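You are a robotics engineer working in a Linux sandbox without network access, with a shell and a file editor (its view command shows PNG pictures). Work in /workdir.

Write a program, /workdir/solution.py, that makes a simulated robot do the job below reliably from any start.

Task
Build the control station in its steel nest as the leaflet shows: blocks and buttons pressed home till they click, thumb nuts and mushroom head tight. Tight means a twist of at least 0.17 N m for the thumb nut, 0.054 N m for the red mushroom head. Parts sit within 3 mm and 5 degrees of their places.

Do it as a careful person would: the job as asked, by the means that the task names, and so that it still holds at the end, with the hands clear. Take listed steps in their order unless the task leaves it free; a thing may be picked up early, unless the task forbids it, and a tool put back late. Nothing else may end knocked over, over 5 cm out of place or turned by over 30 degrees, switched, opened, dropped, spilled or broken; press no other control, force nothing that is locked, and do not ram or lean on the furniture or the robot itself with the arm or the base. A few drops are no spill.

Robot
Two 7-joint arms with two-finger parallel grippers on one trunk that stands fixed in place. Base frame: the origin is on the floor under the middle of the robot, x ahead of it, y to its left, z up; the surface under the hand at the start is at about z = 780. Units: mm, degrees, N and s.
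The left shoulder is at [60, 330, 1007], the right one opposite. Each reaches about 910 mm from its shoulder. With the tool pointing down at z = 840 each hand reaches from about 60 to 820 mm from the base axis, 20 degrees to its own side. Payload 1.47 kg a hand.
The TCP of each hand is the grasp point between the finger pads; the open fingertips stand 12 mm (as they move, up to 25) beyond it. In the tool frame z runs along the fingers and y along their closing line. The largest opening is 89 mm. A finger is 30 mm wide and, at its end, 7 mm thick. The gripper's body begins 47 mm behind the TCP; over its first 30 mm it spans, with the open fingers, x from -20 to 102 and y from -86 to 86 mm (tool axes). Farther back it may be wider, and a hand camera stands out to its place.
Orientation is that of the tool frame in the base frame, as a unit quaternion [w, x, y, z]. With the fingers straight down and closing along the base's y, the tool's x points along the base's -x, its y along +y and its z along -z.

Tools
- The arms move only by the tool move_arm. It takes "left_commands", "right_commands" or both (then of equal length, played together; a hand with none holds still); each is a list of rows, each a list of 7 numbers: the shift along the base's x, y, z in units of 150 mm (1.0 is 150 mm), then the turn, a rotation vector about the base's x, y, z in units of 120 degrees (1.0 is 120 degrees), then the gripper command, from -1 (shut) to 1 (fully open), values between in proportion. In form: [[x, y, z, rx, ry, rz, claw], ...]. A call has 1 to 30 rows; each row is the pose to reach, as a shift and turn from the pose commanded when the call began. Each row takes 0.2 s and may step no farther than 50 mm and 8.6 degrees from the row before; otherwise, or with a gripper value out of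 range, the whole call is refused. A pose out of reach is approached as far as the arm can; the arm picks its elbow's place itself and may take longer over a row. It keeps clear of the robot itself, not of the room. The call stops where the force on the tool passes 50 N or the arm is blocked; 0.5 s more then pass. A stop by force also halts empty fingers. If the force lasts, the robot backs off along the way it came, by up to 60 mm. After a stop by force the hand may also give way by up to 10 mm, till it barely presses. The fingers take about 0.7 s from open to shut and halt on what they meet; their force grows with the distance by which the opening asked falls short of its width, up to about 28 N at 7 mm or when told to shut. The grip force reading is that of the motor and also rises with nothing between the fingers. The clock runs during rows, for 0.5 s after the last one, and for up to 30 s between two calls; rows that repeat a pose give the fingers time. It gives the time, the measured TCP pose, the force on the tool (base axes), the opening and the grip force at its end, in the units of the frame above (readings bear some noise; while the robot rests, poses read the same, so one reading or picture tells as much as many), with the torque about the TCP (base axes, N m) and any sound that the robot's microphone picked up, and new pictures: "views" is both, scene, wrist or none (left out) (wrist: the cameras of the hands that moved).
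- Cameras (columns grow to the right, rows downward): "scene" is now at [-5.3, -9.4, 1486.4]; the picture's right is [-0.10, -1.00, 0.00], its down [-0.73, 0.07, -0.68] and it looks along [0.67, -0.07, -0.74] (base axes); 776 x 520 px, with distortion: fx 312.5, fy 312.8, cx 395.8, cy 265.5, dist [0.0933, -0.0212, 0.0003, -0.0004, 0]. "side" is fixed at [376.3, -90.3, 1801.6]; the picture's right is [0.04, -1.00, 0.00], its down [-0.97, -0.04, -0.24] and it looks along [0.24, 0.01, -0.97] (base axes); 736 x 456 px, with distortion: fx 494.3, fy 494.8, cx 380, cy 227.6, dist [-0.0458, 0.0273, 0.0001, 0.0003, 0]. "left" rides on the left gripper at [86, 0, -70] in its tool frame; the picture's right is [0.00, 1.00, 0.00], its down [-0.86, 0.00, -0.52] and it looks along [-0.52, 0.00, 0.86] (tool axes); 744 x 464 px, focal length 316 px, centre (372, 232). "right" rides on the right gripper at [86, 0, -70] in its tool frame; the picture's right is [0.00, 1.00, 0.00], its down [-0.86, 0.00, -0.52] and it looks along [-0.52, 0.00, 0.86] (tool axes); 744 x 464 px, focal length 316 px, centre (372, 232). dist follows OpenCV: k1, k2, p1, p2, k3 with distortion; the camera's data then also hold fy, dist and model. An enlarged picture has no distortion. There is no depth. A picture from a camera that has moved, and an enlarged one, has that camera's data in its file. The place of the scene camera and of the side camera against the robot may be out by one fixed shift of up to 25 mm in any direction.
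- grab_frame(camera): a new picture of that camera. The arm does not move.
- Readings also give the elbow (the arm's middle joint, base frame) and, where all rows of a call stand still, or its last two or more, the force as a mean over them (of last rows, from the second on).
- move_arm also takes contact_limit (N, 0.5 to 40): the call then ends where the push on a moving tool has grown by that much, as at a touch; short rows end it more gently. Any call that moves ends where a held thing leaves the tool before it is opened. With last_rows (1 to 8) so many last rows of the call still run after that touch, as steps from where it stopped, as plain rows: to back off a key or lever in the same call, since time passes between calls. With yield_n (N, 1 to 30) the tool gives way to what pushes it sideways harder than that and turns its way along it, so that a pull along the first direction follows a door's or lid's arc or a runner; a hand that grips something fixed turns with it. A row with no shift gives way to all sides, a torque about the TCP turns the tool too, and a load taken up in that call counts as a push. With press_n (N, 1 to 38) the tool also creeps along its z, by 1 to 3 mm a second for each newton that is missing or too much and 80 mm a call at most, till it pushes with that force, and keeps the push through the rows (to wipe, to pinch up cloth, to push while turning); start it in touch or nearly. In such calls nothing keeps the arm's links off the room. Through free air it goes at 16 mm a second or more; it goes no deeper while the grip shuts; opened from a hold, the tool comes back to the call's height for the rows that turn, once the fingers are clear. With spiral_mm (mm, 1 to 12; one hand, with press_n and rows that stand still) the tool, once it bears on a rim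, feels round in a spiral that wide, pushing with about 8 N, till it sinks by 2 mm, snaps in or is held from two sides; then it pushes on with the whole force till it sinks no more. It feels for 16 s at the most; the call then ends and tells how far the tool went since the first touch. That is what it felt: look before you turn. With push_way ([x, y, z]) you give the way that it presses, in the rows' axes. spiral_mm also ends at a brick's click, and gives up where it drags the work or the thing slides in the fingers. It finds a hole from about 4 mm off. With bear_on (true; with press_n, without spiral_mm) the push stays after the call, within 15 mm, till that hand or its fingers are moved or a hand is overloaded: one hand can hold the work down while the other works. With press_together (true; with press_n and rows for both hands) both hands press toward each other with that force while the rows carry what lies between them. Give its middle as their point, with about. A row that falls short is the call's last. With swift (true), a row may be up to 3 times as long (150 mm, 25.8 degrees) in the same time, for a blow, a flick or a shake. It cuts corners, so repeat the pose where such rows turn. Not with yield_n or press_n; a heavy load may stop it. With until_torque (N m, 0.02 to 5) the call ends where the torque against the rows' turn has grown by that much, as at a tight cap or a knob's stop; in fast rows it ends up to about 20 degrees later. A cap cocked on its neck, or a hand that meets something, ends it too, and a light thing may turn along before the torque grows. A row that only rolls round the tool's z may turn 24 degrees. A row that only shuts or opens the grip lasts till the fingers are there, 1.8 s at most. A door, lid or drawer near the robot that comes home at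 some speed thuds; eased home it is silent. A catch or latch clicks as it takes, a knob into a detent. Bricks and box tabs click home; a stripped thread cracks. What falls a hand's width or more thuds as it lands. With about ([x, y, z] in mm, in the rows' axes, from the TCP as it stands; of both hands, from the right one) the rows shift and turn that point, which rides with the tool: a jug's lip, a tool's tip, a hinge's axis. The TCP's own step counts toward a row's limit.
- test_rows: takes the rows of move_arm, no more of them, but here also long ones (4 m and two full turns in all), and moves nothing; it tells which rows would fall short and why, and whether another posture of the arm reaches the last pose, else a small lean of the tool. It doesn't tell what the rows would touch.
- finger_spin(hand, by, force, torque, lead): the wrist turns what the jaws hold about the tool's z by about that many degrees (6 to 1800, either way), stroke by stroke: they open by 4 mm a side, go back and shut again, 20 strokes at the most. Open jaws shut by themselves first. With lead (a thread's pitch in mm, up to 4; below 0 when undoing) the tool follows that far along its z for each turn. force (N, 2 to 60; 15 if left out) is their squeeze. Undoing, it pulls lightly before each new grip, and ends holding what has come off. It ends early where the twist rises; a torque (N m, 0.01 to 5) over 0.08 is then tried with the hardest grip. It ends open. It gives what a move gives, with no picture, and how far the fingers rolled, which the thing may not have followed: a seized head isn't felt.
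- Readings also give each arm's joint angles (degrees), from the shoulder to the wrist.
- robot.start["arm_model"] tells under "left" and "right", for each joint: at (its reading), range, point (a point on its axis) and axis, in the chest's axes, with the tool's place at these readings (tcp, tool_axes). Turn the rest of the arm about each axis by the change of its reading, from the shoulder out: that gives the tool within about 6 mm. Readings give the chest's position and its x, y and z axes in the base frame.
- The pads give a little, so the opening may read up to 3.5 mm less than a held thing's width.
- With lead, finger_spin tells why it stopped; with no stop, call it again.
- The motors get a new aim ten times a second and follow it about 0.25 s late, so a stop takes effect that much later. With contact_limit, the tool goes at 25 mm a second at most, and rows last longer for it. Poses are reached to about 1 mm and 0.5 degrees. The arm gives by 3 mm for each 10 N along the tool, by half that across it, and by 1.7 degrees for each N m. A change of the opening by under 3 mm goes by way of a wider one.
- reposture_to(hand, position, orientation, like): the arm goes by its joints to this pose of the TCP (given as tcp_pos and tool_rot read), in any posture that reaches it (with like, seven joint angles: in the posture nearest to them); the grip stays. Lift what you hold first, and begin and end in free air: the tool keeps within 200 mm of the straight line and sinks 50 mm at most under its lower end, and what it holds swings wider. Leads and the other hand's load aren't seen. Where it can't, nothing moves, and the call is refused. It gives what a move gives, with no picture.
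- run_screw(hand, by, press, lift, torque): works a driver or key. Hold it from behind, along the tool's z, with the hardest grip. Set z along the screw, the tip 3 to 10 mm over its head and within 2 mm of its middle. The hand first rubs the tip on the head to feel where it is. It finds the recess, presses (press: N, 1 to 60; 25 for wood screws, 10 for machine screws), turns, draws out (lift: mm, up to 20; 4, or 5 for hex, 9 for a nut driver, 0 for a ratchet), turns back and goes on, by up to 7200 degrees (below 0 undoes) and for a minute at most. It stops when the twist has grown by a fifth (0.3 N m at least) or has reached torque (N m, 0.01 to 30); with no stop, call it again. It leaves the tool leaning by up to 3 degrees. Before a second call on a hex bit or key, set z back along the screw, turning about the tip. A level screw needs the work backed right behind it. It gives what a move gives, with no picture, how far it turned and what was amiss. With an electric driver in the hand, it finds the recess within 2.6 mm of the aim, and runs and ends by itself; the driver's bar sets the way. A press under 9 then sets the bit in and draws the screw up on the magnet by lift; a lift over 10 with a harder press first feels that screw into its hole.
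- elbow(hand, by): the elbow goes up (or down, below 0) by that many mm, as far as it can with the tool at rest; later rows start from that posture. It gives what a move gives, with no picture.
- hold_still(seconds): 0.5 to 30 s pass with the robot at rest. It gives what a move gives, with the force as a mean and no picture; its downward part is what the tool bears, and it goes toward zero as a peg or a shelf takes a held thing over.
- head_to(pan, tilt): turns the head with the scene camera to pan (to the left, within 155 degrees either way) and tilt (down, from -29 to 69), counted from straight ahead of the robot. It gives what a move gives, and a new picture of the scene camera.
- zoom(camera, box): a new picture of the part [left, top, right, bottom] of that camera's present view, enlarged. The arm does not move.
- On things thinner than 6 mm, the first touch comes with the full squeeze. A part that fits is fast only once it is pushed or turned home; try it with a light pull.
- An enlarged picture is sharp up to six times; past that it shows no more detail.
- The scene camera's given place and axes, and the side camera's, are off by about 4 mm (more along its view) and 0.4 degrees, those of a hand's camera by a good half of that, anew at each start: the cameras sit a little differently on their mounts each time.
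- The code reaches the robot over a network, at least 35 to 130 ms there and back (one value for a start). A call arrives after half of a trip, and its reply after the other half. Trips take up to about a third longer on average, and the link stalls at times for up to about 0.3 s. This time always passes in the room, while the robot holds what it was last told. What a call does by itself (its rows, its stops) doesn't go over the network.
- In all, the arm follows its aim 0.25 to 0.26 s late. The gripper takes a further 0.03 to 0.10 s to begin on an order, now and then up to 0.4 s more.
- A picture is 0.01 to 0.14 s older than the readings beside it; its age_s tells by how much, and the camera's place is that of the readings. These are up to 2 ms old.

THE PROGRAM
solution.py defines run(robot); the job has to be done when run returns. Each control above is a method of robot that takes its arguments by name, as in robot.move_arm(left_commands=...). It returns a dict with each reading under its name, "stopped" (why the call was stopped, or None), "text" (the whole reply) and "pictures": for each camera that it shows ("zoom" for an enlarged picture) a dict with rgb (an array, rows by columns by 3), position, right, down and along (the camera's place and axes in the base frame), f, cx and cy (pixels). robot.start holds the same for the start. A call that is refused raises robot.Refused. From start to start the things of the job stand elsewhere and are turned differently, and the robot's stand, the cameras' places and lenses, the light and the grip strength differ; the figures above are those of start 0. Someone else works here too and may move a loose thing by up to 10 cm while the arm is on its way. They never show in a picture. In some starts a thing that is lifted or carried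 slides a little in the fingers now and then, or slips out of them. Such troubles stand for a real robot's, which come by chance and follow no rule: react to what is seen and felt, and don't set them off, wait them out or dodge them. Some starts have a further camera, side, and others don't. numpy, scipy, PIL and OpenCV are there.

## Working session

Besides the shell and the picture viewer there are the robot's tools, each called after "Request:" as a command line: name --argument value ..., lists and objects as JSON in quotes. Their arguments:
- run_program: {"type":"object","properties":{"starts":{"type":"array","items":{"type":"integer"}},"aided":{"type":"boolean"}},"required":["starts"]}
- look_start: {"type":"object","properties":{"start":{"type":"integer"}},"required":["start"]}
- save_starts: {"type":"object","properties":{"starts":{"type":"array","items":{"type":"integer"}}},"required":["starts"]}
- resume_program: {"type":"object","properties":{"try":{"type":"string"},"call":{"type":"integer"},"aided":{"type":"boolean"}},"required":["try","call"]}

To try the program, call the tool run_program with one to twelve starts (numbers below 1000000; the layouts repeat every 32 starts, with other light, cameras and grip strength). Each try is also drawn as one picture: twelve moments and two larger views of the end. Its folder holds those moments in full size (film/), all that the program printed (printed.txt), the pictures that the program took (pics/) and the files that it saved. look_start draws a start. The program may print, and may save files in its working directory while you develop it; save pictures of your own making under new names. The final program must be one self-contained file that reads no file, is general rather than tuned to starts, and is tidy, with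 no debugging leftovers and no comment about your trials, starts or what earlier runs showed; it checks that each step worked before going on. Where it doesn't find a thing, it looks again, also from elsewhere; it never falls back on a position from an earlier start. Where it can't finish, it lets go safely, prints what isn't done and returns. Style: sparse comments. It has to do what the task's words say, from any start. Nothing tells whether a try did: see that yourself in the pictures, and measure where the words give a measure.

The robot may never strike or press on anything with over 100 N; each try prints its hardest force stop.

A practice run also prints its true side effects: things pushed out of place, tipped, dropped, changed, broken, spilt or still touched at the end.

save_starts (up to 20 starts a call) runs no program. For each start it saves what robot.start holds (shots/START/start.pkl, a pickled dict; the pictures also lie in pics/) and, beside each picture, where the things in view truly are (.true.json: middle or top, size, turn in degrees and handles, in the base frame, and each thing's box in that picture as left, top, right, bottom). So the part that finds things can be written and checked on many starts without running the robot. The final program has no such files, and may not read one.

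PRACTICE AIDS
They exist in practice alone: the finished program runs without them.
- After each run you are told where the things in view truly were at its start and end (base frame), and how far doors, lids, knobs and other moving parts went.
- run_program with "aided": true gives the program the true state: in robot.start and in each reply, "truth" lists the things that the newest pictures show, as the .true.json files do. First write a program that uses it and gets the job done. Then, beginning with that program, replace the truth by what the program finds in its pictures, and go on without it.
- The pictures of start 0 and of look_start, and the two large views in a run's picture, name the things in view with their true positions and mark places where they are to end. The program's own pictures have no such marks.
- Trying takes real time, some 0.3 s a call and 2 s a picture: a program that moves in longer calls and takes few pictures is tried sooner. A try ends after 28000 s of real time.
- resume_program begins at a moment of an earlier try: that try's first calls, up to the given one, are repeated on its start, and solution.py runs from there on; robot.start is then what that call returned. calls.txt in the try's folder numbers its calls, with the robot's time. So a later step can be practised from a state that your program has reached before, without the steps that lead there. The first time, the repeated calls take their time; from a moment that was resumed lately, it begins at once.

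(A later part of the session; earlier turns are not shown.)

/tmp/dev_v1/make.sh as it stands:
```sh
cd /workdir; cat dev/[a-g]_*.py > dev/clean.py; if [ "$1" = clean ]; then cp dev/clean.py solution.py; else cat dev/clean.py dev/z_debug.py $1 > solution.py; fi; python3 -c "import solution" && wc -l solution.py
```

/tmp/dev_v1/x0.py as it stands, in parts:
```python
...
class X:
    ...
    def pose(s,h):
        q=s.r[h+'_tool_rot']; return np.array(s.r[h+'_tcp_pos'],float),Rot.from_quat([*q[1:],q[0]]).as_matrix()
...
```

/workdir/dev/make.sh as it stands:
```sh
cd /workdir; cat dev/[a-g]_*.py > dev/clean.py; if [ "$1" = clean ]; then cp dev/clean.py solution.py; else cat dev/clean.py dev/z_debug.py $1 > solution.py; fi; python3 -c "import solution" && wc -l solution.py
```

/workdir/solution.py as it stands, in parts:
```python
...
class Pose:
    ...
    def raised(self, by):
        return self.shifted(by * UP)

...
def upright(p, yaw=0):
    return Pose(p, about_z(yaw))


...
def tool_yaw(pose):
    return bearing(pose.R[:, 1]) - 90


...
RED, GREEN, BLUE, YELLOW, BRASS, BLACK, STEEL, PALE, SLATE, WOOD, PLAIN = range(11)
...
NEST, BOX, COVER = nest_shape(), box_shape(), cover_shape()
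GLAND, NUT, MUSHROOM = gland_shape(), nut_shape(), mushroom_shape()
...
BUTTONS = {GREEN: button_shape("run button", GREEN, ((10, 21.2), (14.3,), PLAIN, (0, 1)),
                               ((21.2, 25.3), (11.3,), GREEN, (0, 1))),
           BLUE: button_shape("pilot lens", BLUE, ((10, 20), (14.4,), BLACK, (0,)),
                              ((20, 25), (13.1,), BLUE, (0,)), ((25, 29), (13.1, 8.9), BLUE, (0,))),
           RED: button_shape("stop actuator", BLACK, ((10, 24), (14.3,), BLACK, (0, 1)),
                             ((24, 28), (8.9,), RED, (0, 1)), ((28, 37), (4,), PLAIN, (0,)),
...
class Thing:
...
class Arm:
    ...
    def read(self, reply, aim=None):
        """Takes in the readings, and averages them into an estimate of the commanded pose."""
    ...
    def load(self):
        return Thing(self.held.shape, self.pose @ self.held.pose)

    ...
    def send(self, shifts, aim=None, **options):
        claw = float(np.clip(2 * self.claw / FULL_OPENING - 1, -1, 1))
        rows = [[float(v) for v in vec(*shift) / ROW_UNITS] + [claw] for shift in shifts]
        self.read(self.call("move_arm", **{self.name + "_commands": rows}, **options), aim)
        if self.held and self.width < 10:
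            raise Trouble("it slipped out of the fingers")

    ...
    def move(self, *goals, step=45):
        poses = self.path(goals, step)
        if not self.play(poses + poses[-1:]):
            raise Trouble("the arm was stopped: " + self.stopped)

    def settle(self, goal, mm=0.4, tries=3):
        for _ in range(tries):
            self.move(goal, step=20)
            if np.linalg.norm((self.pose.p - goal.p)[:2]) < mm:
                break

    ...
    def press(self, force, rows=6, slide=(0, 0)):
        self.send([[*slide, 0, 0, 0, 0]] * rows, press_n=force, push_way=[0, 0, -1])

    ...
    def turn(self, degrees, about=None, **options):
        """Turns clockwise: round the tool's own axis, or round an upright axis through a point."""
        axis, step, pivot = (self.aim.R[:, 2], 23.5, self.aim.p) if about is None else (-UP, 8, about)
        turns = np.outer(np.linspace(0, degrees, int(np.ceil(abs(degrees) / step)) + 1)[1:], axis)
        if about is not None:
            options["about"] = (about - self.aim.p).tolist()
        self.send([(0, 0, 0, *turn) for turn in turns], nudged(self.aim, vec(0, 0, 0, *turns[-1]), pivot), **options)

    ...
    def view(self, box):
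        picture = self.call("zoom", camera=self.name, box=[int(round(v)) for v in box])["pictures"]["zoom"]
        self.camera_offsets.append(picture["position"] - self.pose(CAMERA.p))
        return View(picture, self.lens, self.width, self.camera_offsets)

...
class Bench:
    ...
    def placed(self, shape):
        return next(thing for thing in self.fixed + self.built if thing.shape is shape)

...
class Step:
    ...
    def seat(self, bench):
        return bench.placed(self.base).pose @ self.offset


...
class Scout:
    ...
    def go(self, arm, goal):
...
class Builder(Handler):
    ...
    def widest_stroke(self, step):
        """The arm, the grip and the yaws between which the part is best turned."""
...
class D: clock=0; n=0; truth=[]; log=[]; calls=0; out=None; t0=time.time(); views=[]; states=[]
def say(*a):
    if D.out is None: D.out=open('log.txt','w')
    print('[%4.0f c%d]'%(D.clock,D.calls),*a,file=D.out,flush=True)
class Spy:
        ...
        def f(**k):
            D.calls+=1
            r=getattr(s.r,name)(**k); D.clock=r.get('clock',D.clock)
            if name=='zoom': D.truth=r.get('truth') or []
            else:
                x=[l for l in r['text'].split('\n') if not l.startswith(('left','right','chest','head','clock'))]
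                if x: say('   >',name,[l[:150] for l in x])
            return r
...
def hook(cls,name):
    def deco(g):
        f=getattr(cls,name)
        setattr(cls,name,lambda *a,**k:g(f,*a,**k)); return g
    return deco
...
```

```bash
cd /workdir; for s in 0 2 4; do echo "=== $s"; awk '/PLAN stop act/{f=1} /PLAN mush/{f=0} /PLAN red mush/{f=0} f' runs/016_start$s/log.txt | grep  'press\|slide\|heard\|verify\|off seat' | cut -c1-170 | head -24; done; grep -h "PLAN" runs/016_start0/log.txt | cut -c1-60; ls runs/016_start0 runs/016_start0/film; ls shots | head -40 | tr '\n' ' '
```

```text
=== 0
[ 810 c460]   press 3 [-0.1  0.2 13.3] -> [0.2 0.3 2.4] F [ 0.4 -0.3 -0.5] w 28.7
[ 813 c461]    > move_arm ['heard: snap']
[ 813 c461]   press 14 [0.2 0.3 2.4] -> [-0.2  0.4  0. ] F [-7.8 -3.1 14.2] w 28.7
[ 816 c464]   verify #103 stop actuator sc 0.81 [690.  -62.8 831.7] err xy [-0.   0.2] foot -0.3 yaw 0.0 tilt 0.1/0
[ 816 c464]       off seat [ 0.33 -0.62  0.17]
=== 2
[ 710 c436]   press 3 [ 0.3  0.4 13.3] -> [0.1 0.3 5. ] F [-0.4 -0.5 -0.5] w 27.8
[ 712 c437]    > move_arm ['heard: snap']
[ 712 c437]   press 14 [0.1 0.3 5. ] -> [0.4 0.5 0.7] F [-6.2 -4.2 14. ] w 27.8
[ 715 c440]   verify #100 stop actuator sc 0.92 [442.7   9.4 831.6] err xy [-0.3 -0.6] foot -0.4 yaw 0.0 tilt 0.1/0
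[ 715 c440]       off seat [-0.61  0.49  0.09]
=== 4
[ 704 c434]   press 3 [ 0.2 -0.  12.8] -> [ 0.3 -0.1  5.2] F [ 0.1 -0.3  0. ] w 29.0
[ 706 c435]    > move_arm ['heard: snap']
[ 706 c435]   press 14 [ 0.3 -0.1  5.2] -> [-0.1 -0.1  0.1] F [-5.9 -5.1 13.1] w 29.0
[ 710 c438]   verify #100 stop actuator sc 0.63 [449.2 -14.  831.8] err xy [0.1 0.1] foot -0.3 yaw 0.0 tilt 0.1/0
[ 710 c438]       off seat [0.31 1.12 0.05]
[ 119 c87] PLAN box [578. 257. 783.] direct left cost 5.5 w 
[ 191 c111] PLAN green contact block [ 624. -319.  784.] dir
[ 227 c132] PLAN blue lamp block [ 736. -412.  784.] direct 
[ 258 c151] PLAN red contact block [ 692. -241.  784.] direc
[ 285 c171] PLAN gland [543. -26. 780.] direct right cost 1.
[ 311 c189] PLAN gland [734. 328. 784.] direct left cost 5.7
[ 349 c214] PLAN cover [668. 263. 783.] direct left cost 5.8
[ 376 c232] PLAN thumb nut [554. -71. 780.] direct left cost
[ 522 c309] PLAN thumb nut [ 680. -181.  784.] direct right 
[ 667 c391] PLAN run button [ 563. -413.  784.] direct right
[ 707 c412] PLAN pilot lens [ 831. -235.  780.] relay to [ 4
[ 755 c424] PLAN pilot lens [ 491. -109.  780.] direct right
[ 784 c445] PLAN stop actuator [ 749. -210.  784.] direct ri
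[ 816 c464] PLAN mushroom head [ 731. -358.  784.] direct ri
runs/016_start0:
calls.txt
film
film.png
log.txt
pics
printed.txt
solution.py
views.pkl

runs/016_start0/film:
00_0s.png
01_33s.png
02_71s.png
03_110s.png
04_197s.png
05_276s.png
06_346s.png
07_493s.png
08_681s.png
09_870s.png
10_1018s.png
11_1135s.png
0 1 10 11 12 13 14 15 2 3 4 5 6 7 8 9 
```

```bash
cd /workdir; ls runs | head -30 | tr '\n' ' '; for d in runs/001* runs/002*; do echo $d; ls $d/pics | tr '\n' ' '; done; cat dev/e1.py | head -30
```

```text
002_start0 003_start0 004_start15 005_start15 006_start15 007_start15 008_start15 009_start15 010_start3 011_start0 011_start1 011_start11 011_start14 011_start5 011_start8 012_start11 012_start14 013_start1 013_start11 013_start14 013_start3 014_start0 014_start1 014_start11 014_start14 014_start2 014_start3 014_start4 014_start5 015_start4 runs/001*
runs/002_start0
002_zoom.png 004_zoom.png 005_zoom.png 006_zoom.png def run(robot):
    x=X(robot); T=list(x.truth)
    def get(n,i=0): return np.array([t for t in T if n in t['name']][i]['centre'])
    x.go('right',[300,-450,1000],DOWN)
    def tour(h,name,P,views,rad):
        for yaw,dist,pitch in views:
            p,R=x.view(h,P,yaw,dist,pitch)
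            x.go(h,p,R); x.show(h,name); print('   err',(x.pose(h)[0]-p).round(1),x.r[h+'_joint angles'],x.r[h+'_tool_rot'])
            x.zoom(h,P,rad,name)
    B=get('box'); C=get('cover')
    tour('left','box',B,[(0,240,0),(0,240,31),(60,240,0),(90,240,0),(135,240,0),(180,240,0)],70)
    tour('left','cover',C,[(180,240,0),(90,240,0),(0,240,0),(0,240,31)],70)
    tour('left','boxend',B+[0,80,0],[(0,220,0),(90,220,-10),(90,220,31)],45)
    tour('left','gland',get('gland',1),[(0,200,0),(0,200,31),(90,200,-10),(135,200,0)],25)
    tour('left','nut',get('nut',1),[(90,200,-10),(0,200,31)],25)
    tour('left','nest',get('nest'),[(0,260,0),(45,260,0),(90,260,0)],80)
    x.go('left',[300,450,1000],rz(45)@DOWN)
    for n in('green contact','red contact','green run','mushroom','stop act','blue lamp','pilot'):
        tour('right',n.replace(' ','_'),get(n),[(0,220,-8),(-45,220,0)],28)ls: cannot access 'runs/001*/pics': No such file or directory
```

```bash
cd /workdir; python3 -c "
from PIL import Image
import glob
fs=sorted(glob.glob('runs/002_start0/pics/*.png'))
ims=[Image.open(f) for f in fs]
print([i.size for i in ims])
W=max(i.size[0] for i in ims);H=max(i.size[1] for i in ims)
m=Image.new('RGB',(2*W,2*H))
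for k,i in enumerate(ims): m.paste(i,((k%2)*W,(k//2)*H))
m.thumbnail((1600,1600)); m.save('/tmp/m.png')
"; cat runs/002_start0/solution.py | tail -20
```

```text
[(776, 519), (736, 454), (736, 454), (736, 454)]
import numpy as np
from PIL import Image
def run(robot):
    print({k:v for k,v in robot.start.items() if k not in('pictures',)})
    print([m for m in dir(robot) if not m.startswith('_')])
    r=robot.move_arm(left_commands=[[0,i*0.3,0,0,0,0,1] for i in range(1,7)],right_commands=[[0,-i*0.15,0,0,0,0,1] for i in range(1,7)],views='both')
    print(r['text']); print(r.keys())
    r=robot.zoom(camera='scene',box=[320,105,470,215])
    print(r['text']); print({k:v for k,v in r['pictures']['zoom'].items() if k!='rgb'}, r['pictures']['zoom']['rgb'].shape)
    r=robot.zoom(camera='side',box=[270,0,500,120])
    r=robot.zoom(camera='side',box=[150,150,290,270])
    r=robot.zoom(camera='side',box=[290,150,420,270])
    r=robot.zoom(camera='side',box=[410,120,570,280])
```

View /tmp/m.png

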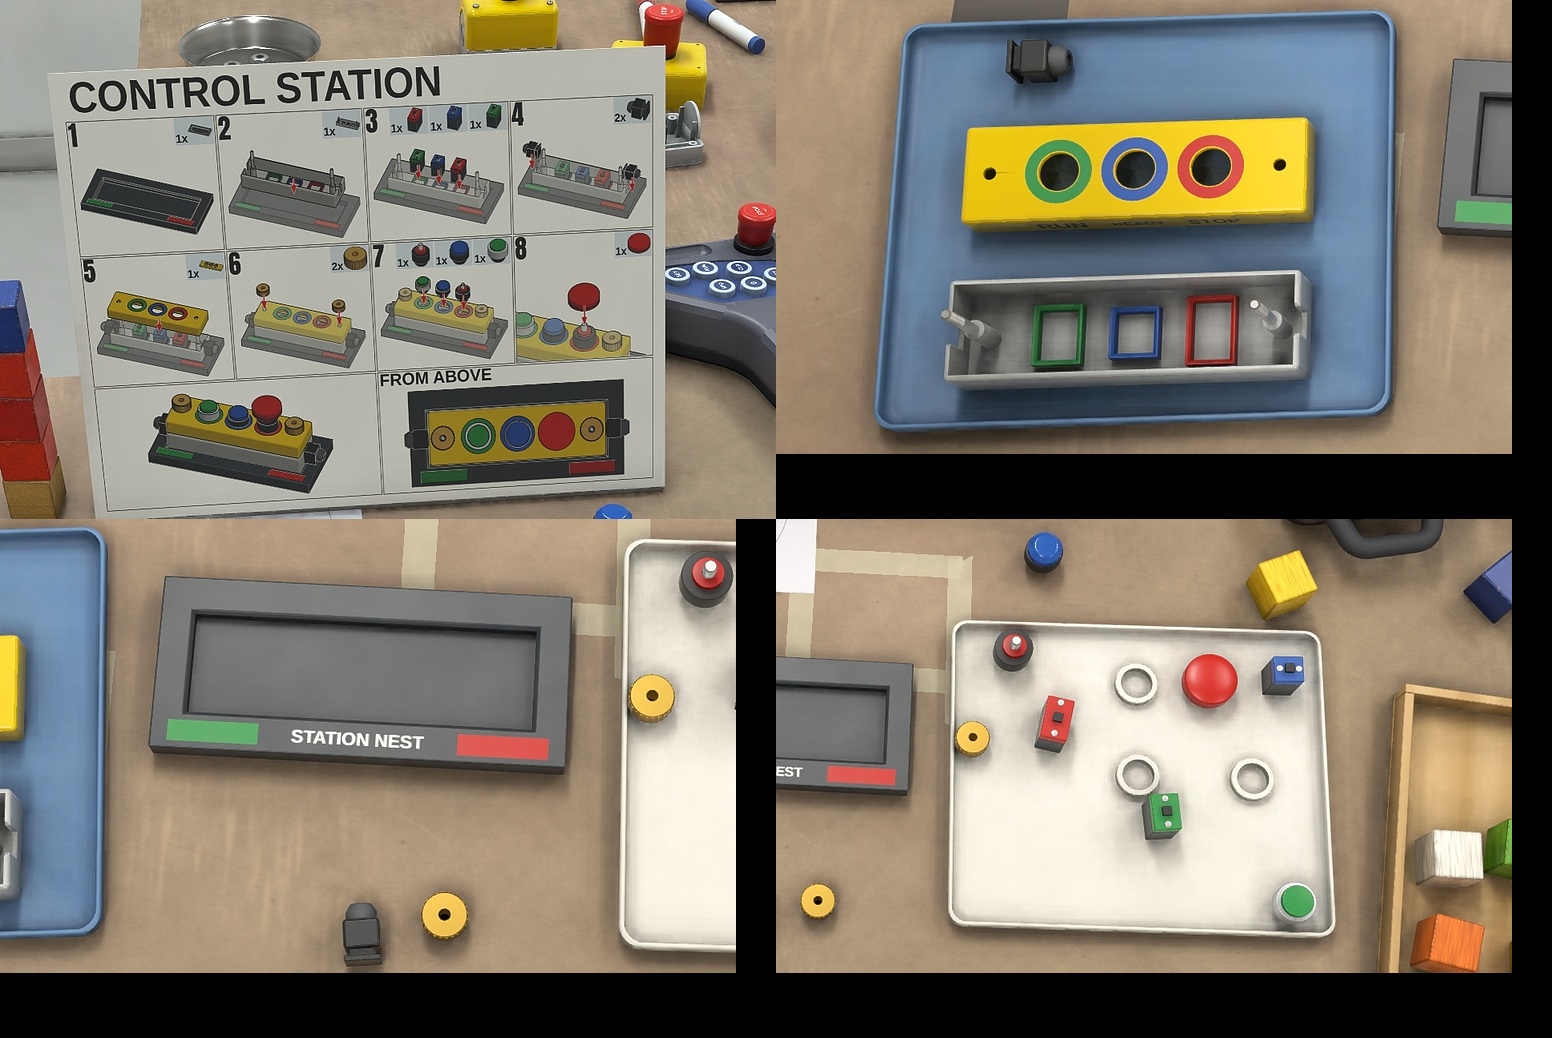

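```bash
cd /workdir; cat > dev/x3.py <<'EOF'

NESTS={0:(690,-20),1:(572,29),2:(483,15),3:(575,133),4:(443,27),5:(650,-30),7:(500,174),8:(555,143),9:(471,204),10:(583,184),11:(434,127),12:(458,70)}
def tr(arm):
    arm.view([100,0,644,339])
    say('      T',*['%s %s %s y%s t%s |'%(t['name'][-6:],np.round(t['centre'][:2]).astype(int),t['foot_top_z'][0],t['yaw'],t.get('tilt')) for t in D.truth if t['name'] in ('red mushroom head','stop actuator','station box','station cover')])
@hook(Arm,'read')
def _(f,arm,reply,aim=None):
    f(arm,reply,aim); arm.text=reply['text']; arm.pops=getattr(arm,'pops',0)+('pop' in reply['text']); arm.gf=reply[arm.name+'_grip_force']
class Done(Exception): pass
_leaflet=leaflet
def leaflet():
    return [s for s in _leaflet() if s.shape in (BOX,COVER,NUT,BUTTONS[RED],MUSHROOM)]
def st(arm,ref,tag): say('  X',tag,(arm.pose.p-ref).round(1),'F',arm.force,'T',arm.torque,'w',arm.width,'POP' if 'pop' in arm.text else '','SNAP' if 'snap' in arm.text else '')
def rel(arm,*d,**k): arm.send([list(d)+[0]*(6-len(d))]*2,**k)
def reclick(arm,ref):
    c=arm.clicks
    for lift,push in ((0,14),(0,25),(1.5,14),(3,14),(6,14),(9,14),(9,25)):
        if lift: rel(arm,0,0,lift); st(arm,ref,'lift %s'%lift)
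        arm.press(push,rows=8); st(arm,ref,'push %s'%push); arm.press(1,rows=8); st(arm,ref,'relax')
        if arm.clicks>c: say('RECLICK OK',lift,push); return True
    say('RECLICK FAILED'); tr(arm); return False
def ramp(arm,ref,tag,d,n):
    p=arm.pops; k=0
    for k in range(1,n+1):
        rel(arm,*d); st(arm,ref,'%s %d'%(tag,k))
        if arm.pops>p: break
    tr(arm); rel(arm,*(-k*np.array(d,float))); st(arm,ref,'back')
    if arm.pops>p: reclick(arm,ref)
@hook(Builder,'push_home')
def _(f,b,arm,step,seat,clicks):
    if step.shape is not BUTTONS[RED]: return f(b,arm,step,seat,clicks)
    ref=arm.pose.p-arm.load.pose.p+seat.p; say('VARIANT actuator')
    for push in (3,4.5,6,7.5,9,11,14,18):
        arm.press(push,rows=8); st(arm,ref,'first push %s'%push)
        if arm.clicks>clicks: break
    arm.press(1,rows=8); st(arm,ref,'relax'); tr(arm)
    ramp(arm,ref,'twist',[0,0,0,0,0,-1.5],10)
    ramp(arm,ref,'across',seat.R[:,1]*0.5,6)
    ramp(arm,ref,'along',seat.R[:,0]*0.5,6)
    ramp(arm,ref,'pull',[0,0,0.5],10)
    tr(arm)
def stroke(b,arm,ref,tag,deg,about,squeeze,**k):
    p=arm.pops; arm.grip(squeeze); st(arm,ref,tag+' gripped')
    if 'press_n' in k: arm.press(k['press_n'],rows=5); st(arm,ref,'  pushed'); k['push_way']=[0,0,-1]
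    for i in range(4):
        if arm.pops>p: break
        arm.turn(deg/4,about,**k); st(arm,ref,'  turn')
        if arm.torque[2]>0.09: break
    if arm.pops>p:
        say('POPPED',tag); arm.grip(0); reclick(arm,ref)
    elif 'press_n' in k: arm.press(1,rows=6)
    arm.grip(52); tr(arm)
    if arm.pops>p+1: say('POPPED again')
@hook(Builder,'feel_in')
def _(f,b,arm,step,seat):
    if step.shape is not MUSHROOM: return f(b,arm,step,seat)
    n=b.bench.placed(NEST).pose.p; S=min(NESTS,key=lambda k:np.hypot(*(n[:2]-NESTS[k])))
    ref=arm.pose.p-arm.load.pose.p+seat.p; say('VARIANT',S); tr(arm); p0=arm.pops
    rel(arm,0,0,11.3-(arm.pose.p-ref)[2]); st(arm,ref,'low'); arm.held=None; arm.grip(43.5); st(arm,ref,'open'); tr(arm)
    if arm.pops>p0: arm.grip(0); reclick(arm,ref)
    arm.grip(52)
    step.part=Thing(MUSHROOM,seat.raised(7.5)); b.bench.built.append(step.part)
    arm.move(arm.aim.raised(50),step=20)
    arm,grip,start,end=b.widest_stroke(step); place=seat.p; about=None if grip.pose.tilt>179 else place
    arm.claw=grip.opening; b.go(arm,upright(place,start).raised(37)@grip.pose)
    ref=(upright(place,start)@grip.pose).p
    V=[('hard p8',0,dict(press_n=8)),('light p4',37,dict(press_n=4)),('hard p4 yield',0,dict(press_n=4,yield_n=1)),('feather',38.7,{}),('hard p15',0,dict(press_n=15)),('hard',0,{})]
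    V=V[S%4:]+V[:S%4]
    for i,(tag,sq,k) in enumerate(V*2):
        arm.settle(upright(place,start).raised(max(3,7-i*0.5))@grip.pose,0.5,2)
        try: stroke(b,arm,ref,tag,min(start-end,280),about,sq,**k)
        except Trouble: arm.grip(52)
        back=(start-tool_yaw(arm.pose)+10)%360-10; arm.turn(-max(back,1),about)
    arm.move(arm.aim.raised(50),step=20)
    raise Done()
EOF
sh dev/make.sh dev/x3.py; python3 -c "import ast;ast.parse(open('solution.py').read())"
```

```text
1953 solution.py
```

Request:
run_program --starts '[1,2,3,4]' --aided true

```text
start 1: the program ran to its end; ended at 15 s after 6 calls; force stops 0; side effects: none; picture: runs/017_start1/film.png
truly, at the start (base frame, mm): steel nest middle [572.0, 29.0, 789.0], turned -88.0 degrees; station box middle [490.0, 315.0, 817.0], turned -90.0 degrees; cable gland middle [562.0, 439.0, 794.0], turned -11.0 degrees; cable gland middle [724.0, 200.0, 790.0], turned -2.0 degrees; station cover middle [580.0, 315.0, 795.0], turned -90.0 degrees; green contact block middle [468.0, -43.0, 797.0], turned 162.0 degrees; blue lamp block middle [536.0, -375.0, 801.0], turned -11.0 degrees; red contact block middle [747.0, -40.0, 797.0], turned 133.0 degrees; thumb nut middle [473.0, 11.0, 788.0], turned 26.0 degrees; thumb nut middle [730.0, -190.0, 788.0], turned 46.0 degrees; green run button middle [512.0, -202.0, 797.0], turned 0.0 degrees; blue pilot lens middle [695.0, -132.0, 794.0], turned 98.0 degrees; stop actuator middle [655.0, -277.0, 803.0], turned -9.0 degrees; red mushroom head middle [621.0, -373.0, 796.0], turned -123.0 degrees; housing tray middle [558.0, 315.0, 787.0], turned -90.0 degrees; button tray middle [558.0, -255.0, 787.0], turned -90.0 degrees
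truly, at the end (base frame, mm): steel nest middle [572.0, 29.0, 789.0], turned -88.0 degrees; station box middle [490.0, 315.0, 817.0], turned -90.0 degrees; cable gland middle [562.0, 439.0, 794.0], turned -11.0 degrees; cable gland middle [724.0, 200.0, 790.0], turned -2.0 degrees; station cover middle [580.0, 315.0, 795.0], turned -90.0 degrees; green contact block middle [468.0, -43.0, 797.0], turned 162.0 degrees; blue lamp block middle [536.0, -375.0, 801.0], turned -11.0 degrees; red contact block middle [747.0, -40.0, 797.0], turned 133.0 degrees; thumb nut middle [473.0, 11.0, 788.0], turned 26.0 degrees; thumb nut middle [730.0, -190.0, 788.0], turned 46.0 degrees; green run button middle [512.0, -202.0, 797.0], turned 0.0 degrees; blue pilot lens middle [695.0, -132.0, 794.0], turned 98.0 degrees; stop actuator middle [655.0, -277.0, 803.0], turned -9.0 degrees; red mushroom head middle [621.0, -373.0, 796.0], turned -123.0 degrees; housing tray middle [558.0, 315.0, 787.0], turned -90.0 degrees; orange wooden block middle [427.0, -475.0, 802.0], turned -3.0 degrees
es, weights = edge_equations(view, thing.pose, outline, reach, thing.middle)
                              ~~~~~~~~~~~~~~^^^^^^^^^^^^^^^^^^^^^^^^^^^^^^^^^^^^^^^^^^^^^^^^
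  File "solution.py", line 607, in edge_equations
    planes, strength = view.match(points, outline[1] @ pose.R.T, reach)
                       ~~~~~~~~~~^^^^^^^^^^^^^^^^^^^^^^^^^^^^^^^^^^^^^^
  File "solution.py", line 543, in match
    return planes, peak[best] * ramp(here[best], 0.012, 0.07)
                                ~~~~^^^^^^^^^^^^^^^^^^^^^^^^^
TypeError: ramp() missing 2 required positional arguments: 'd' and 'n'

start 2: the program ran to its end; ended at 14 s after 6 calls; force stops 0; side effects: none; picture: runs/017_start2/film.png
truly, at the start (base frame, mm): steel nest middle [483.0, 15.0, 789.0], turned -174.0 degrees; station box middle [535.0, 257.0, 817.0], turned -91.0 degrees; cable gland middle [685.0, 227.0, 794.0], turned -61.0 degrees; cable gland middle [716.0, 67.0, 790.0], turned -53.0 degrees; station cover middle [625.0, 255.0, 795.0], turned -91.0 degrees; green contact block middle [646.0, -83.0, 797.0], turned 147.0 degrees; blue lamp block middle [609.0, -260.0, 801.0], turned 30.0 degrees; red contact block middle [703.0, -10.0, 797.0], turned -4.0 degrees; thumb nut middle [731.0, -112.0, 788.0], turned -31.0 degrees; thumb nut middle [660.0, -181.0, 792.0], turned 35.0 degrees; green run button middle [532.0, -285.0, 797.0], turned 11.0 degrees; blue pilot lens middle [525.0, -233.0, 798.0], turned 153.0 degrees; stop actuator middle [784.0, -90.0, 799.0], turned -156.0 degrees; red mushroom head middle [662.0, -413.0, 795.0], turned 106.0 degrees; button tray middle [608.0, -305.0, 787.0], turned -90.0 degrees; orange wooden block middle [491.0, -504.0, 802.0], turned -7.0 degrees
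truly, at the end (base frame, mm): steel nest middle [483.0, 15.0, 789.0], turned -174.0 degrees; station box middle [535.0, 257.0, 817.0], turned -91.0 degrees; cable gland middle [685.0, 227.0, 794.0], turned -61.0 degrees; cable gland middle [716.0, 67.0, 790.0], turned -53.0 degrees; station cover middle [625.0, 255.0, 795.0], turned -91.0 degrees; green contact block middle [646.0, -83.0, 797.0], turned 147.0 degrees; blue lamp block middle [609.0, -260.0, 801.0], turned 30.0 degrees; red contact block middle [703.0, -10.0, 797.0], turned -4.0 degrees; thumb nut middle [731.0, -112.0, 788.0], turned -31.0 degrees; thumb nut middle [660.0, -181.0, 792.0], turned 35.0 degrees; green run button middle [532.0, -285.0, 797.0], turned 11.0 degrees; blue pilot lens middle [525.0, -233.0, 798.0], turned 153.0 degrees; stop actuator middle [784.0, -90.0, 799.0], turned -156.0 degrees; red mushroom head middle [662.0, -413.0, 795.0], turned 106.0 degrees; housing tray middle [603.0, 256.0, 787.0], turned -91.0 degrees; orange wooden block middle [491.0, -504.0, 802.0], turned -7.0 degrees
es, weights = edge_equations(view, thing.pose, outline, reach, thing.middle)
                              ~~~~~~~~~~~~~~^^^^^^^^^^^^^^^^^^^^^^^^^^^^^^^^^^^^^^^^^^^^^^^^
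  File "solution.py", line 607, in edge_equations
    planes, strength = view.match(points, outline[1] @ pose.R.T, reach)
                       ~~~~~~~~~~^^^^^^^^^^^^^^^^^^^^^^^^^^^^^^^^^^^^^^
  File "solution.py", line 543, in match
    return planes, peak[best] * ramp(here[best], 0.012, 0.07)
                                ~~~~^^^^^^^^^^^^^^^^^^^^^^^^^
TypeError: ramp() missing 2 required positional arguments: 'd' and 'n'

start 3: the program ran to its end; ended at 14 s after 6 calls; force stops 0; side effects: none; picture: runs/017_start3/film.png
truly, at the start (base frame, mm): steel nest middle [575.0, 133.0, 789.0], turned -94.0 degrees; station box middle [518.0, 435.0, 817.0], turned 104.0 degrees; cable gland middle [640.0, 301.0, 794.0], turned -163.0 degrees; cable gland middle [413.0, 425.0, 790.0], turned -149.0 degrees; station cover middle [719.0, 202.0, 791.0], turned 92.0 degrees; green contact block middle [516.0, -45.0, 801.0], turned -164.0 degrees; blue lamp block middle [464.0, -263.0, 801.0], turned 64.0 degrees; red contact block middle [478.0, 47.0, 797.0], turned 141.0 degrees; thumb nut middle [447.0, 191.0, 788.0], turned 16.0 degrees; thumb nut middle [732.0, -105.0, 788.0], turned 164.0 degrees; green run button middle [661.0, -107.0, 797.0], turned -18.0 degrees; blue pilot lens middle [715.0, -6.0, 794.0], turned 30.0 degrees; stop actuator middle [608.0, -176.0, 803.0], turned 167.0 degrees; red mushroom head middle [494.0, -168.0, 795.0], turned -166.0 degrees; button tray middle [558.0, -155.0, 787.0], turned -90.0 degrees; housing tray middle [558.0, 415.0, 787.0], turned -90.0 degrees
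truly, at the end (base frame, mm): steel nest middle [575.0, 133.0, 789.0], turned -94.0 degrees; station box middle [518.0, 435.0, 817.0], turned 104.0 degrees; cable gland middle [640.0, 301.0, 794.0], turned -163.0 degrees; cable gland middle [413.0, 425.0, 790.0], turned -149.0 degrees; station cover middle [719.0, 202.0, 791.0], turned 92.0 degrees; green contact block middle [516.0, -45.0, 801.0], turned -164.0 degrees; blue lamp block middle [464.0, -263.0, 801.0], turned 64.0 degrees; red contact block middle [478.0, 47.0, 797.0], turned 141.0 degrees; thumb nut middle [447.0, 191.0, 788.0], turned 16.0 degrees; thumb nut middle [732.0, -105.0, 788.0], turned 164.0 degrees; green run button middle [661.0, -107.0, 797.0], turned -18.0 degrees; blue pilot lens middle [715.0, -6.0, 794.0], turned 30.0 degrees; stop actuator middle [608.0, -176.0, 803.0], turned 167.0 degrees; red mushroom head middle [494.0, -168.0, 795.0], turned -166.0 degrees; housing tray middle [558.0, 415.0, 787.0], turned -90.0 degrees; yellow wooden block middle [440.0, -454.0, 802.0], turned -3.0 degrees
es, weights = edge_equations(view, thing.pose, outline, reach, thing.middle)
                              ~~~~~~~~~~~~~~^^^^^^^^^^^^^^^^^^^^^^^^^^^^^^^^^^^^^^^^^^^^^^^^
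  File "solution.py", line 607, in edge_equations
    planes, strength = view.match(points, outline[1] @ pose.R.T, reach)
                       ~~~~~~~~~~^^^^^^^^^^^^^^^^^^^^^^^^^^^^^^^^^^^^^^
  File "solution.py", line 543, in match
    return planes, peak[best] * ramp(here[best], 0.012, 0.07)
                                ~~~~^^^^^^^^^^^^^^^^^^^^^^^^^
TypeError: ramp() missing 2 required positional arguments: 'd' and 'n'

start 4: the program ran to its end; ended at 14 s after 6 calls; force stops 0; side effects: none; picture: runs/017_start4/film.png
truly, at the start (base frame, mm): steel nest middle [443.0, 27.0, 789.0], turned -81.0 degrees; station box middle [489.0, 307.0, 817.0], turned -88.0 degrees; cable gland middle [643.0, 439.0, 794.0], turned -1.0 degrees; cable gland middle [543.0, 14.0, 790.0], turned -156.0 degrees; station cover middle [579.0, 311.0, 795.0], turned -88.0 degrees; green contact block middle [735.0, -170.0, 797.0], turned -146.0 degrees; blue lamp block middle [642.0, -332.0, 801.0], turned -44.0 degrees; red contact block middle [729.0, -75.0, 797.0], turned -179.0 degrees; thumb nut middle [665.0, -61.0, 788.0], turned 12.0 degrees; thumb nut middle [658.0, -3.0, 788.0], turned -58.0 degrees; green run button middle [661.0, -196.0, 797.0], turned -144.0 degrees; blue pilot lens middle [716.0, -10.0, 795.0], turned -101.0 degrees; stop actuator middle [540.0, -178.0, 803.0], turned -94.0 degrees; red mushroom head middle [605.0, -200.0, 795.0], turned 99.0 degrees; button tray middle [558.0, -255.0, 787.0], turned -90.0 degrees; orange wooden block middle [474.0, -482.0, 802.0], turned -13.0 degrees
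truly, at the end (base frame, mm): steel nest middle [443.0, 27.0, 789.0], turned -81.0 degrees; station box middle [489.0, 307.0, 817.0], turned -88.0 degrees; cable gland middle [643.0, 439.0, 794.0], turned -1.0 degrees; cable gland middle [543.0, 14.0, 790.0], turned -156.0 degrees; station cover middle [579.0, 311.0, 795.0], turned -88.0 degrees; green contact block middle [735.0, -170.0, 797.0], turned -146.0 degrees; blue lamp block middle [642.0, -332.0, 801.0], turned -44.0 degrees; red contact block middle [729.0, -75.0, 797.0], turned -179.0 degrees; thumb nut middle [665.0, -61.0, 788.0], turned 12.0 degrees; thumb nut middle [658.0, -3.0, 788.0], turned -58.0 degrees; green run button middle [661.0, -196.0, 797.0], turned -144.0 degrees; blue pilot lens middle [716.0, -10.0, 795.0], turned -101.0 degrees; stop actuator middle [540.0, -178.0, 803.0], turned -94.0 degrees; red mushroom head middle [605.0, -200.0, 795.0], turned 99.0 degrees; housing tray middle [557.0, 310.0, 787.0], turned -88.0 degrees; orange wooden block middle [474.0, -482.0, 802.0], turned -13.0 degrees
es, weights = edge_equations(view, thing.pose, outline, reach, thing.middle)
                              ~~~~~~~~~~~~~~^^^^^^^^^^^^^^^^^^^^^^^^^^^^^^^^^^^^^^^^^^^^^^^^
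  File "solution.py", line 607, in edge_equations
    planes, strength = view.match(points, outline[1] @ pose.R.T, reach)
                       ~~~~~~~~~~^^^^^^^^^^^^^^^^^^^^^^^^^^^^^^^^^^^^^^
  File "solution.py", line 543, in match
    return planes, peak[best] * ramp(here[best], 0.012, 0.07)
                                ~~~~^^^^^^^^^^^^^^^^^^^^^^^^^
TypeError: ramp() missing 2 required positional arguments: 'd' and 'n'
```

```bash
cd /workdir; sed -i 's/\bramp(/creep(/g' dev/x3.py; cat > dev/clash.py <<'EOF'
import ast,collections,sys,builtins
t=ast.parse(open('/workdir/solution.py').read())
c=collections.Counter(n.name for n in t.body if isinstance(n,(ast.FunctionDef,ast.ClassDef)))
for n in t.body:
    if isinstance(n,ast.Assign):
        for x in ast.walk(n):
            if isinstance(x,ast.Name) and isinstance(x.ctx,ast.Store) and x.id.isupper(): c[x.id]+=1
print('twice:',[k for k,v in c.items() if v>1 and k!='_'])
stored={n.id for n in ast.walk(t) if isinstance(n,ast.Name) and isinstance(n.ctx,ast.Store)}|{n.name for n in ast.walk(t) if isinstance(n,(ast.FunctionDef,ast.ClassDef,ast.ExceptHandler))}|{n.arg for n in ast.walk(t) if isinstance(n,ast.arg)}|{(a.asname or a.name) for n in ast.walk(t) if isinstance(n,(ast.Import,ast.ImportFrom)) for a in n.names}
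loaded={n.id for n in ast.walk(t) if isinstance(n,ast.Name) and isinstance(n.ctx,ast.Load)}
print('undefined:',loaded-stored-set(dir(builtins)))
if len(sys.argv)>1:
    attrs={n.attr for n in ast.walk(t) if isinstance(n,ast.Attribute) and isinstance(n.ctx,ast.Load)}
    print('unused:',{s for s in stored-loaded-attrs if s and not s.startswith('_')})
    print('unused attrs:',{n.attr for n in ast.walk(t) if isinstance(n,ast.Attribute) and isinstance(n.ctx,ast.Store)}-attrs)
EOF
cat dev/make.sh; echo 'python3 /workdir/dev/clash.py' >> dev/make.sh; sh dev/make.sh dev/x3.py
```

```text
cd /workdir; cat dev/[a-g]_*.py > dev/clean.py; if [ "$1" = clean ]; then cp dev/clean.py solution.py; else cat dev/clean.py dev/z_debug.py $1 > solution.py; fi; python3 -c "import solution" && wc -l solution.py
1953 solution.py
twice: ['leaflet', 'run']
undefined: set()
```

Request:
run_program --starts '[1,2,3,4]' --aided true

```text
start 1: the program ran to its end; ended at 902 s after 551 calls; force stops 0; side effects: none; picture: runs/018_start1/film.png
truly, at the start (base frame, mm): steel nest middle [572.0, 29.0, 789.0], turned -88.0 degrees; station box middle [490.0, 315.0, 817.0], turned -90.0 degrees; cable gland middle [562.0, 439.0, 794.0], turned -11.0 degrees; cable gland middle [724.0, 200.0, 790.0], turned -2.0 degrees; station cover middle [580.0, 315.0, 795.0], turned -90.0 degrees; green contact block middle [468.0, -43.0, 797.0], turned 162.0 degrees; blue lamp block middle [536.0, -375.0, 801.0], turned -11.0 degrees; red contact block middle [747.0, -40.0, 797.0], turned 133.0 degrees; thumb nut middle [473.0, 11.0, 788.0], turned 26.0 degrees; thumb nut middle [730.0, -190.0, 788.0], turned 46.0 degrees; green run button middle [512.0, -202.0, 797.0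], turned 0.0 degrees; blue pilot lens middle [695.0, -132.0, 794.0], turned 98.0 degrees; stop actuator middle [655.0, -277.0, 803.0], turned -9.0 degrees; red mushroom head middle [621.0, -373.0, 796.0], turned -123.0 degrees; housing tray middle [558.0, 315.0, 787.0], turned -90.0 degrees; button tray middle [558.0, -255.0, 787.0], turned -90.0 degrees
truly, at the end (base frame, mm): steel nest middle [555.0, 20.0, 789.0], turned -62.0 degrees; station box middle [475.0, -21.0, 820.0], turned -63.0 degrees; cable gland middle [562.0, 439.0, 794.0], turned -11.0 degrees; cable gland middle [724.0, 200.0, 790.0], turned -2.0 degrees; station cover middle [473.0, -22.0, 828.0], turned -63.0 degrees; green contact block middle [445.0, -49.0, 797.0], turned -166.0 degrees; blue lamp block middle [536.0, -375.0, 801.0], turned -11.0 degrees; red contact block middle [747.0, -40.0, 797.0], turned 133.0 degrees; thumb nut middle [432.0, 47.0, 846.0], turned 46.0 degrees; thumb nut middle [503.0, -96.0, 846.0], turned 17.0 degrees; green run button middle [512.0, -202.0, 797.0], turned 1.0 degrees; blue pilot lens middle [695.0, -132.0, 794.0], turned 98.0 degrees; stop actuator middle [747.0, 2.0, 796.0], turned 144.0 degrees; red mushroom head middle [766.0, 22.0, 800.0], turned 114.0 degrees; target sheet middle [774.0, 65.0, 780.0]; button tray middle [558.0, -255.0, 787.0], turned -90.0 degrees
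box: it sits badly in the fingers
install(transfer.arm, step, transfer)
    ~~~~~~~~~~~~^^^^^^^^^^^^^^^^^^^^^^^^^^^^^^
  File "solution.py", line 1639, in install
    self.push_home(arm, step, self.enter(arm, step, transfer), clicks)
                              ~~~~~~~~~~^^^^^^^^^^^^^^^^^^^^^
  File "solution.py", line 1606, in enter
    if self.feel_in(arm, step, seat):
       ~~~~~~~~~~~~^^^^^^^^^^^^^^^^^
  File "solution.py", line 1788, in <lambda>
    setattr(cls,name,lambda *a,**k:g(f,*a,**k)); return g
                                   ~^^^^^^^^^^
  File "solution.py", line 1953, in _
    raise Done()
<run_path>.Done

start 2: the program ran to its end; ended at 788 s after 517 calls; force stops 0; side effects: none; picture: runs/018_start2/film.png
truly, at the start (base frame, mm): steel nest middle [483.0, 15.0, 789.0], turned -174.0 degrees; station box middle [535.0, 257.0, 817.0], turned -91.0 degrees; cable gland middle [685.0, 227.0, 794.0], turned -61.0 degrees; cable gland middle [716.0, 67.0, 790.0], turned -53.0 degrees; station cover middle [625.0, 255.0, 795.0], turned -91.0 degrees; green contact block middle [646.0, -83.0, 797.0], turned 147.0 degrees; blue lamp block middle [609.0, -260.0, 801.0], turned 30.0 degrees; red contact block middle [703.0, -10.0, 797.0], turned -4.0 degrees; thumb nut middle [731.0, -112.0, 788.0], turned -31.0 degrees; thumb nut middle [660.0, -181.0, 792.0], turned 35.0 degrees; green run button middle [532.0, -285.0, 797.0], turned 11.0 degrees; blue pilot lens middle [525.0, -233.0, 798.0], turned 153.0 degrees; stop actuator middle [784.0, -90.0, 799.0], turned -156.0 degrees; red mushroom head middle [662.0, -413.0, 795.0], turned 106.0 degrees; button tray middle [608.0, -305.0, 787.0], turned -90.0 degrees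; orange wooden block middle [491.0, -504.0, 802.0], turned -7.0 degrees
truly, at the end (base frame, mm): steel nest middle [483.0, 15.0, 789.0], turned -174.0 degrees; station box middle [483.0, 15.0, 823.0], turned -174.0 degrees; cable gland middle [685.0, 227.0, 794.0], turned -61.0 degrees; cable gland middle [716.0, 67.0, 790.0], turned -53.0 degrees; station cover middle [484.0, 14.0, 831.0], turned -174.0 degrees; green contact block middle [646.0, -83.0, 797.0], turned 147.0 degrees; blue lamp block middle [609.0, -260.0, 801.0], turned 30.0 degrees; red contact block middle [703.0, -10.0, 797.0], turned -4.0 degrees; thumb nut middle [404.0, 6.0, 850.0], turned -14.0 degrees; thumb nut middle [563.0, 23.0, 850.0], turned -41.0 degrees; green run button middle [532.0, -285.0, 797.0], turned 11.0 degrees; blue pilot lens middle [525.0, -233.0, 798.0], turned 153.0 degrees; stop actuator middle [442.0, 9.0, 851.0], turned -108.0 degrees; red mushroom head middle [442.0, 9.0, 871.0], turned 15.0 degrees; housing tray middle [603.0, 256.0, 787.0], turned -91.0 degrees; button tray middle [608.0, -305.0, 787.0], turned -90.0 degrees
install(transfer.arm, step, transfer)
    ~~~~~~~~~~~~^^^^^^^^^^^^^^^^^^^^^^^^^^^^^^
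  File "solution.py", line 1639, in install
    self.push_home(arm, step, self.enter(arm, step, transfer), clicks)
                              ~~~~~~~~~~^^^^^^^^^^^^^^^^^^^^^
  File "solution.py", line 1606, in enter
    if self.feel_in(arm, step, seat):
       ~~~~~~~~~~~~^^^^^^^^^^^^^^^^^
  File "solution.py", line 1788, in <lambda>
    setattr(cls,name,lambda *a,**k:g(f,*a,**k)); return g
                                   ~^^^^^^^^^^
  File "solution.py", line 1953, in _
    raise Done()
<run_path>.Done

start 3: the program ran to its end; ended at 816 s after 519 calls; force stops 0; side effects: none; picture: runs/018_start3/film.png
truly, at the start (base frame, mm): steel nest middle [575.0, 133.0, 789.0], turned -94.0 degrees; station box middle [518.0, 435.0, 817.0], turned 104.0 degrees; cable gland middle [640.0, 301.0, 794.0], turned -163.0 degrees; cable gland middle [413.0, 425.0, 790.0], turned -149.0 degrees; station cover middle [719.0, 202.0, 791.0], turned 92.0 degrees; green contact block middle [516.0, -45.0, 801.0], turned -164.0 degrees; blue lamp block middle [464.0, -263.0, 801.0], turned 64.0 degrees; red contact block middle [478.0, 47.0, 797.0], turned 141.0 degrees; thumb nut middle [447.0, 191.0, 788.0], turned 16.0 degrees; thumb nut middle [732.0, -105.0, 788.0], turned 164.0 degrees; green run button middle [661.0, -107.0, 797.0], turned -18.0 degrees; blue pilot lens middle [715.0, -6.0, 794.0], turned 30.0 degrees; stop actuator middle [608.0, -176.0, 803.0], turned 167.0 degrees; red mushroom head middle [494.0, -168.0, 795.0], turned -166.0 degrees; button tray middle [558.0, -155.0, 787.0], turned -90.0 degrees; housing tray middle [558.0, 415.0, 787.0], turned -90.0 degrees
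truly, at the end (base frame, mm): steel nest middle [575.0, 133.0, 789.0], turned -94.0 degrees; station box middle [575.0, 133.0, 823.0], turned -94.0 degrees; cable gland middle [640.0, 301.0, 794.0], turned -163.0 degrees; cable gland middle [413.0, 425.0, 790.0], turned -149.0 degrees; station cover middle [576.0, 132.0, 831.0], turned -94.0 degrees; green contact block middle [516.0, -45.0, 801.0], turned -164.0 degrees; blue lamp block middle [464.0, -263.0, 801.0], turned 64.0 degrees; red contact block middle [478.0, 47.0, 797.0], turned 141.0 degrees; thumb nut middle [581.0, 213.0, 850.0], turned -7.0 degrees; thumb nut middle [569.0, 53.0, 850.0], turned 163.0 degrees; green run button middle [661.0, -107.0, 797.0], turned -18.0 degrees; blue pilot lens middle [715.0, -6.0, 794.0], turned 30.0 degrees; stop actuator middle [573.0, 91.0, 851.0], turned -153.0 degrees; red mushroom head middle [573.0, 91.0, 871.0], turned -113.0 degrees; target sheet middle [774.0, 165.0, 780.0]; button tray middle [558.0, -155.0, 787.0], turned -90.0 degrees
install(transfer.arm, step, transfer)
    ~~~~~~~~~~~~^^^^^^^^^^^^^^^^^^^^^^^^^^^^^^
  File "solution.py", line 1639, in install
    self.push_home(arm, step, self.enter(arm, step, transfer), clicks)
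                              ~~~~~~~~~~^^^^^^^^^^^^^^^^^^^^^
  File "solution.py", line 1606, in enter
    if self.feel_in(arm, step, seat):
       ~~~~~~~~~~~~^^^^^^^^^^^^^^^^^
  File "solution.py", line 1788, in <lambda>
    setattr(cls,name,lambda *a,**k:g(f,*a,**k)); return g
                                   ~^^^^^^^^^^
  File "solution.py", line 1953, in _
    raise Done()
<run_path>.Done

start 4: the program ran to its end; ended at 779 s after 512 calls; force stops 0; side effects: none; picture: runs/018_start4/film.png
truly, at the start (base frame, mm): steel nest middle [443.0, 27.0, 789.0], turned -81.0 degrees; station box middle [489.0, 307.0, 817.0], turned -88.0 degrees; cable gland middle [643.0, 439.0, 794.0], turned -1.0 degrees; cable gland middle [543.0, 14.0, 790.0], turned -156.0 degrees; station cover middle [579.0, 311.0, 795.0], turned -88.0 degrees; green contact block middle [735.0, -170.0, 797.0], turned -146.0 degrees; blue lamp block middle [642.0, -332.0, 801.0], turned -44.0 degrees; red contact block middle [729.0, -75.0, 797.0], turned -179.0 degrees; thumb nut middle [665.0, -61.0, 788.0], turned 12.0 degrees; thumb nut middle [658.0, -3.0, 788.0], turned -58.0 degrees; green run button middle [661.0, -196.0, 797.0], turned -144.0 degrees; blue pilot lens middle [716.0, -10.0, 795.0], turned -101.0 degrees; stop actuator middle [540.0, -178.0, 803.0], turned -94.0 degrees; red mushroom head middle [605.0, -200.0, 795.0], turned 99.0 degrees; button tray middle [558.0, -255.0, 787.0], turned -90.0 degrees; orange wooden block middle [474.0, -482.0, 802.0], turned -13.0 degrees
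truly, at the end (base frame, mm): steel nest middle [443.0, 27.0, 789.0], turned -81.0 degrees; station box middle [443.0, 27.0, 823.0], turned -82.0 degrees; cable gland middle [643.0, 439.0, 794.0], turned -1.0 degrees; cable gland middle [543.0, 14.0, 790.0], turned -156.0 degrees; station cover middle [443.0, 27.0, 831.0], turned -81.0 degrees; green contact block middle [735.0, -170.0, 797.0], turned -146.0 degrees; blue lamp block middle [642.0, -332.0, 801.0], turned -44.0 degrees; red contact block middle [729.0, -75.0, 797.0], turned -179.0 degrees; thumb nut middle [431.0, 107.0, 850.0], turned 13.0 degrees; thumb nut middle [454.0, -52.0, 850.0], turned -70.0 degrees; green run button middle [661.0, -196.0, 797.0], turned -144.0 degrees; blue pilot lens middle [716.0, -10.0, 795.0], turned -101.0 degrees; stop actuator middle [449.0, -15.0, 851.0], turned -120.0 degrees; red mushroom head middle [449.0, -15.0, 871.0], turned 131.0 degrees; button tray middle [558.0, -255.0, 787.0], turned -90.0 degrees; target sheet middle [774.0, 66.0, 780.0]
install(transfer.arm, step, transfer)
    ~~~~~~~~~~~~^^^^^^^^^^^^^^^^^^^^^^^^^^^^^^
  File "solution.py", line 1639, in install
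    self.push_home(arm, step, self.enter(arm, step, transfer), clicks)
                              ~~~~~~~~~~^^^^^^^^^^^^^^^^^^^^^
  File "solution.py", line 1606, in enter
    if self.feel_in(arm, step, seat):
       ~~~~~~~~~~~~^^^^^^^^^^^^^^^^^
  File "solution.py", line 1788, in <lambda>
    setattr(cls,name,lambda *a,**k:g(f,*a,**k)); return g
                                   ~^^^^^^^^^^
  File "solution.py", line 1953, in _
    raise Done()
<run_path>.Done
```

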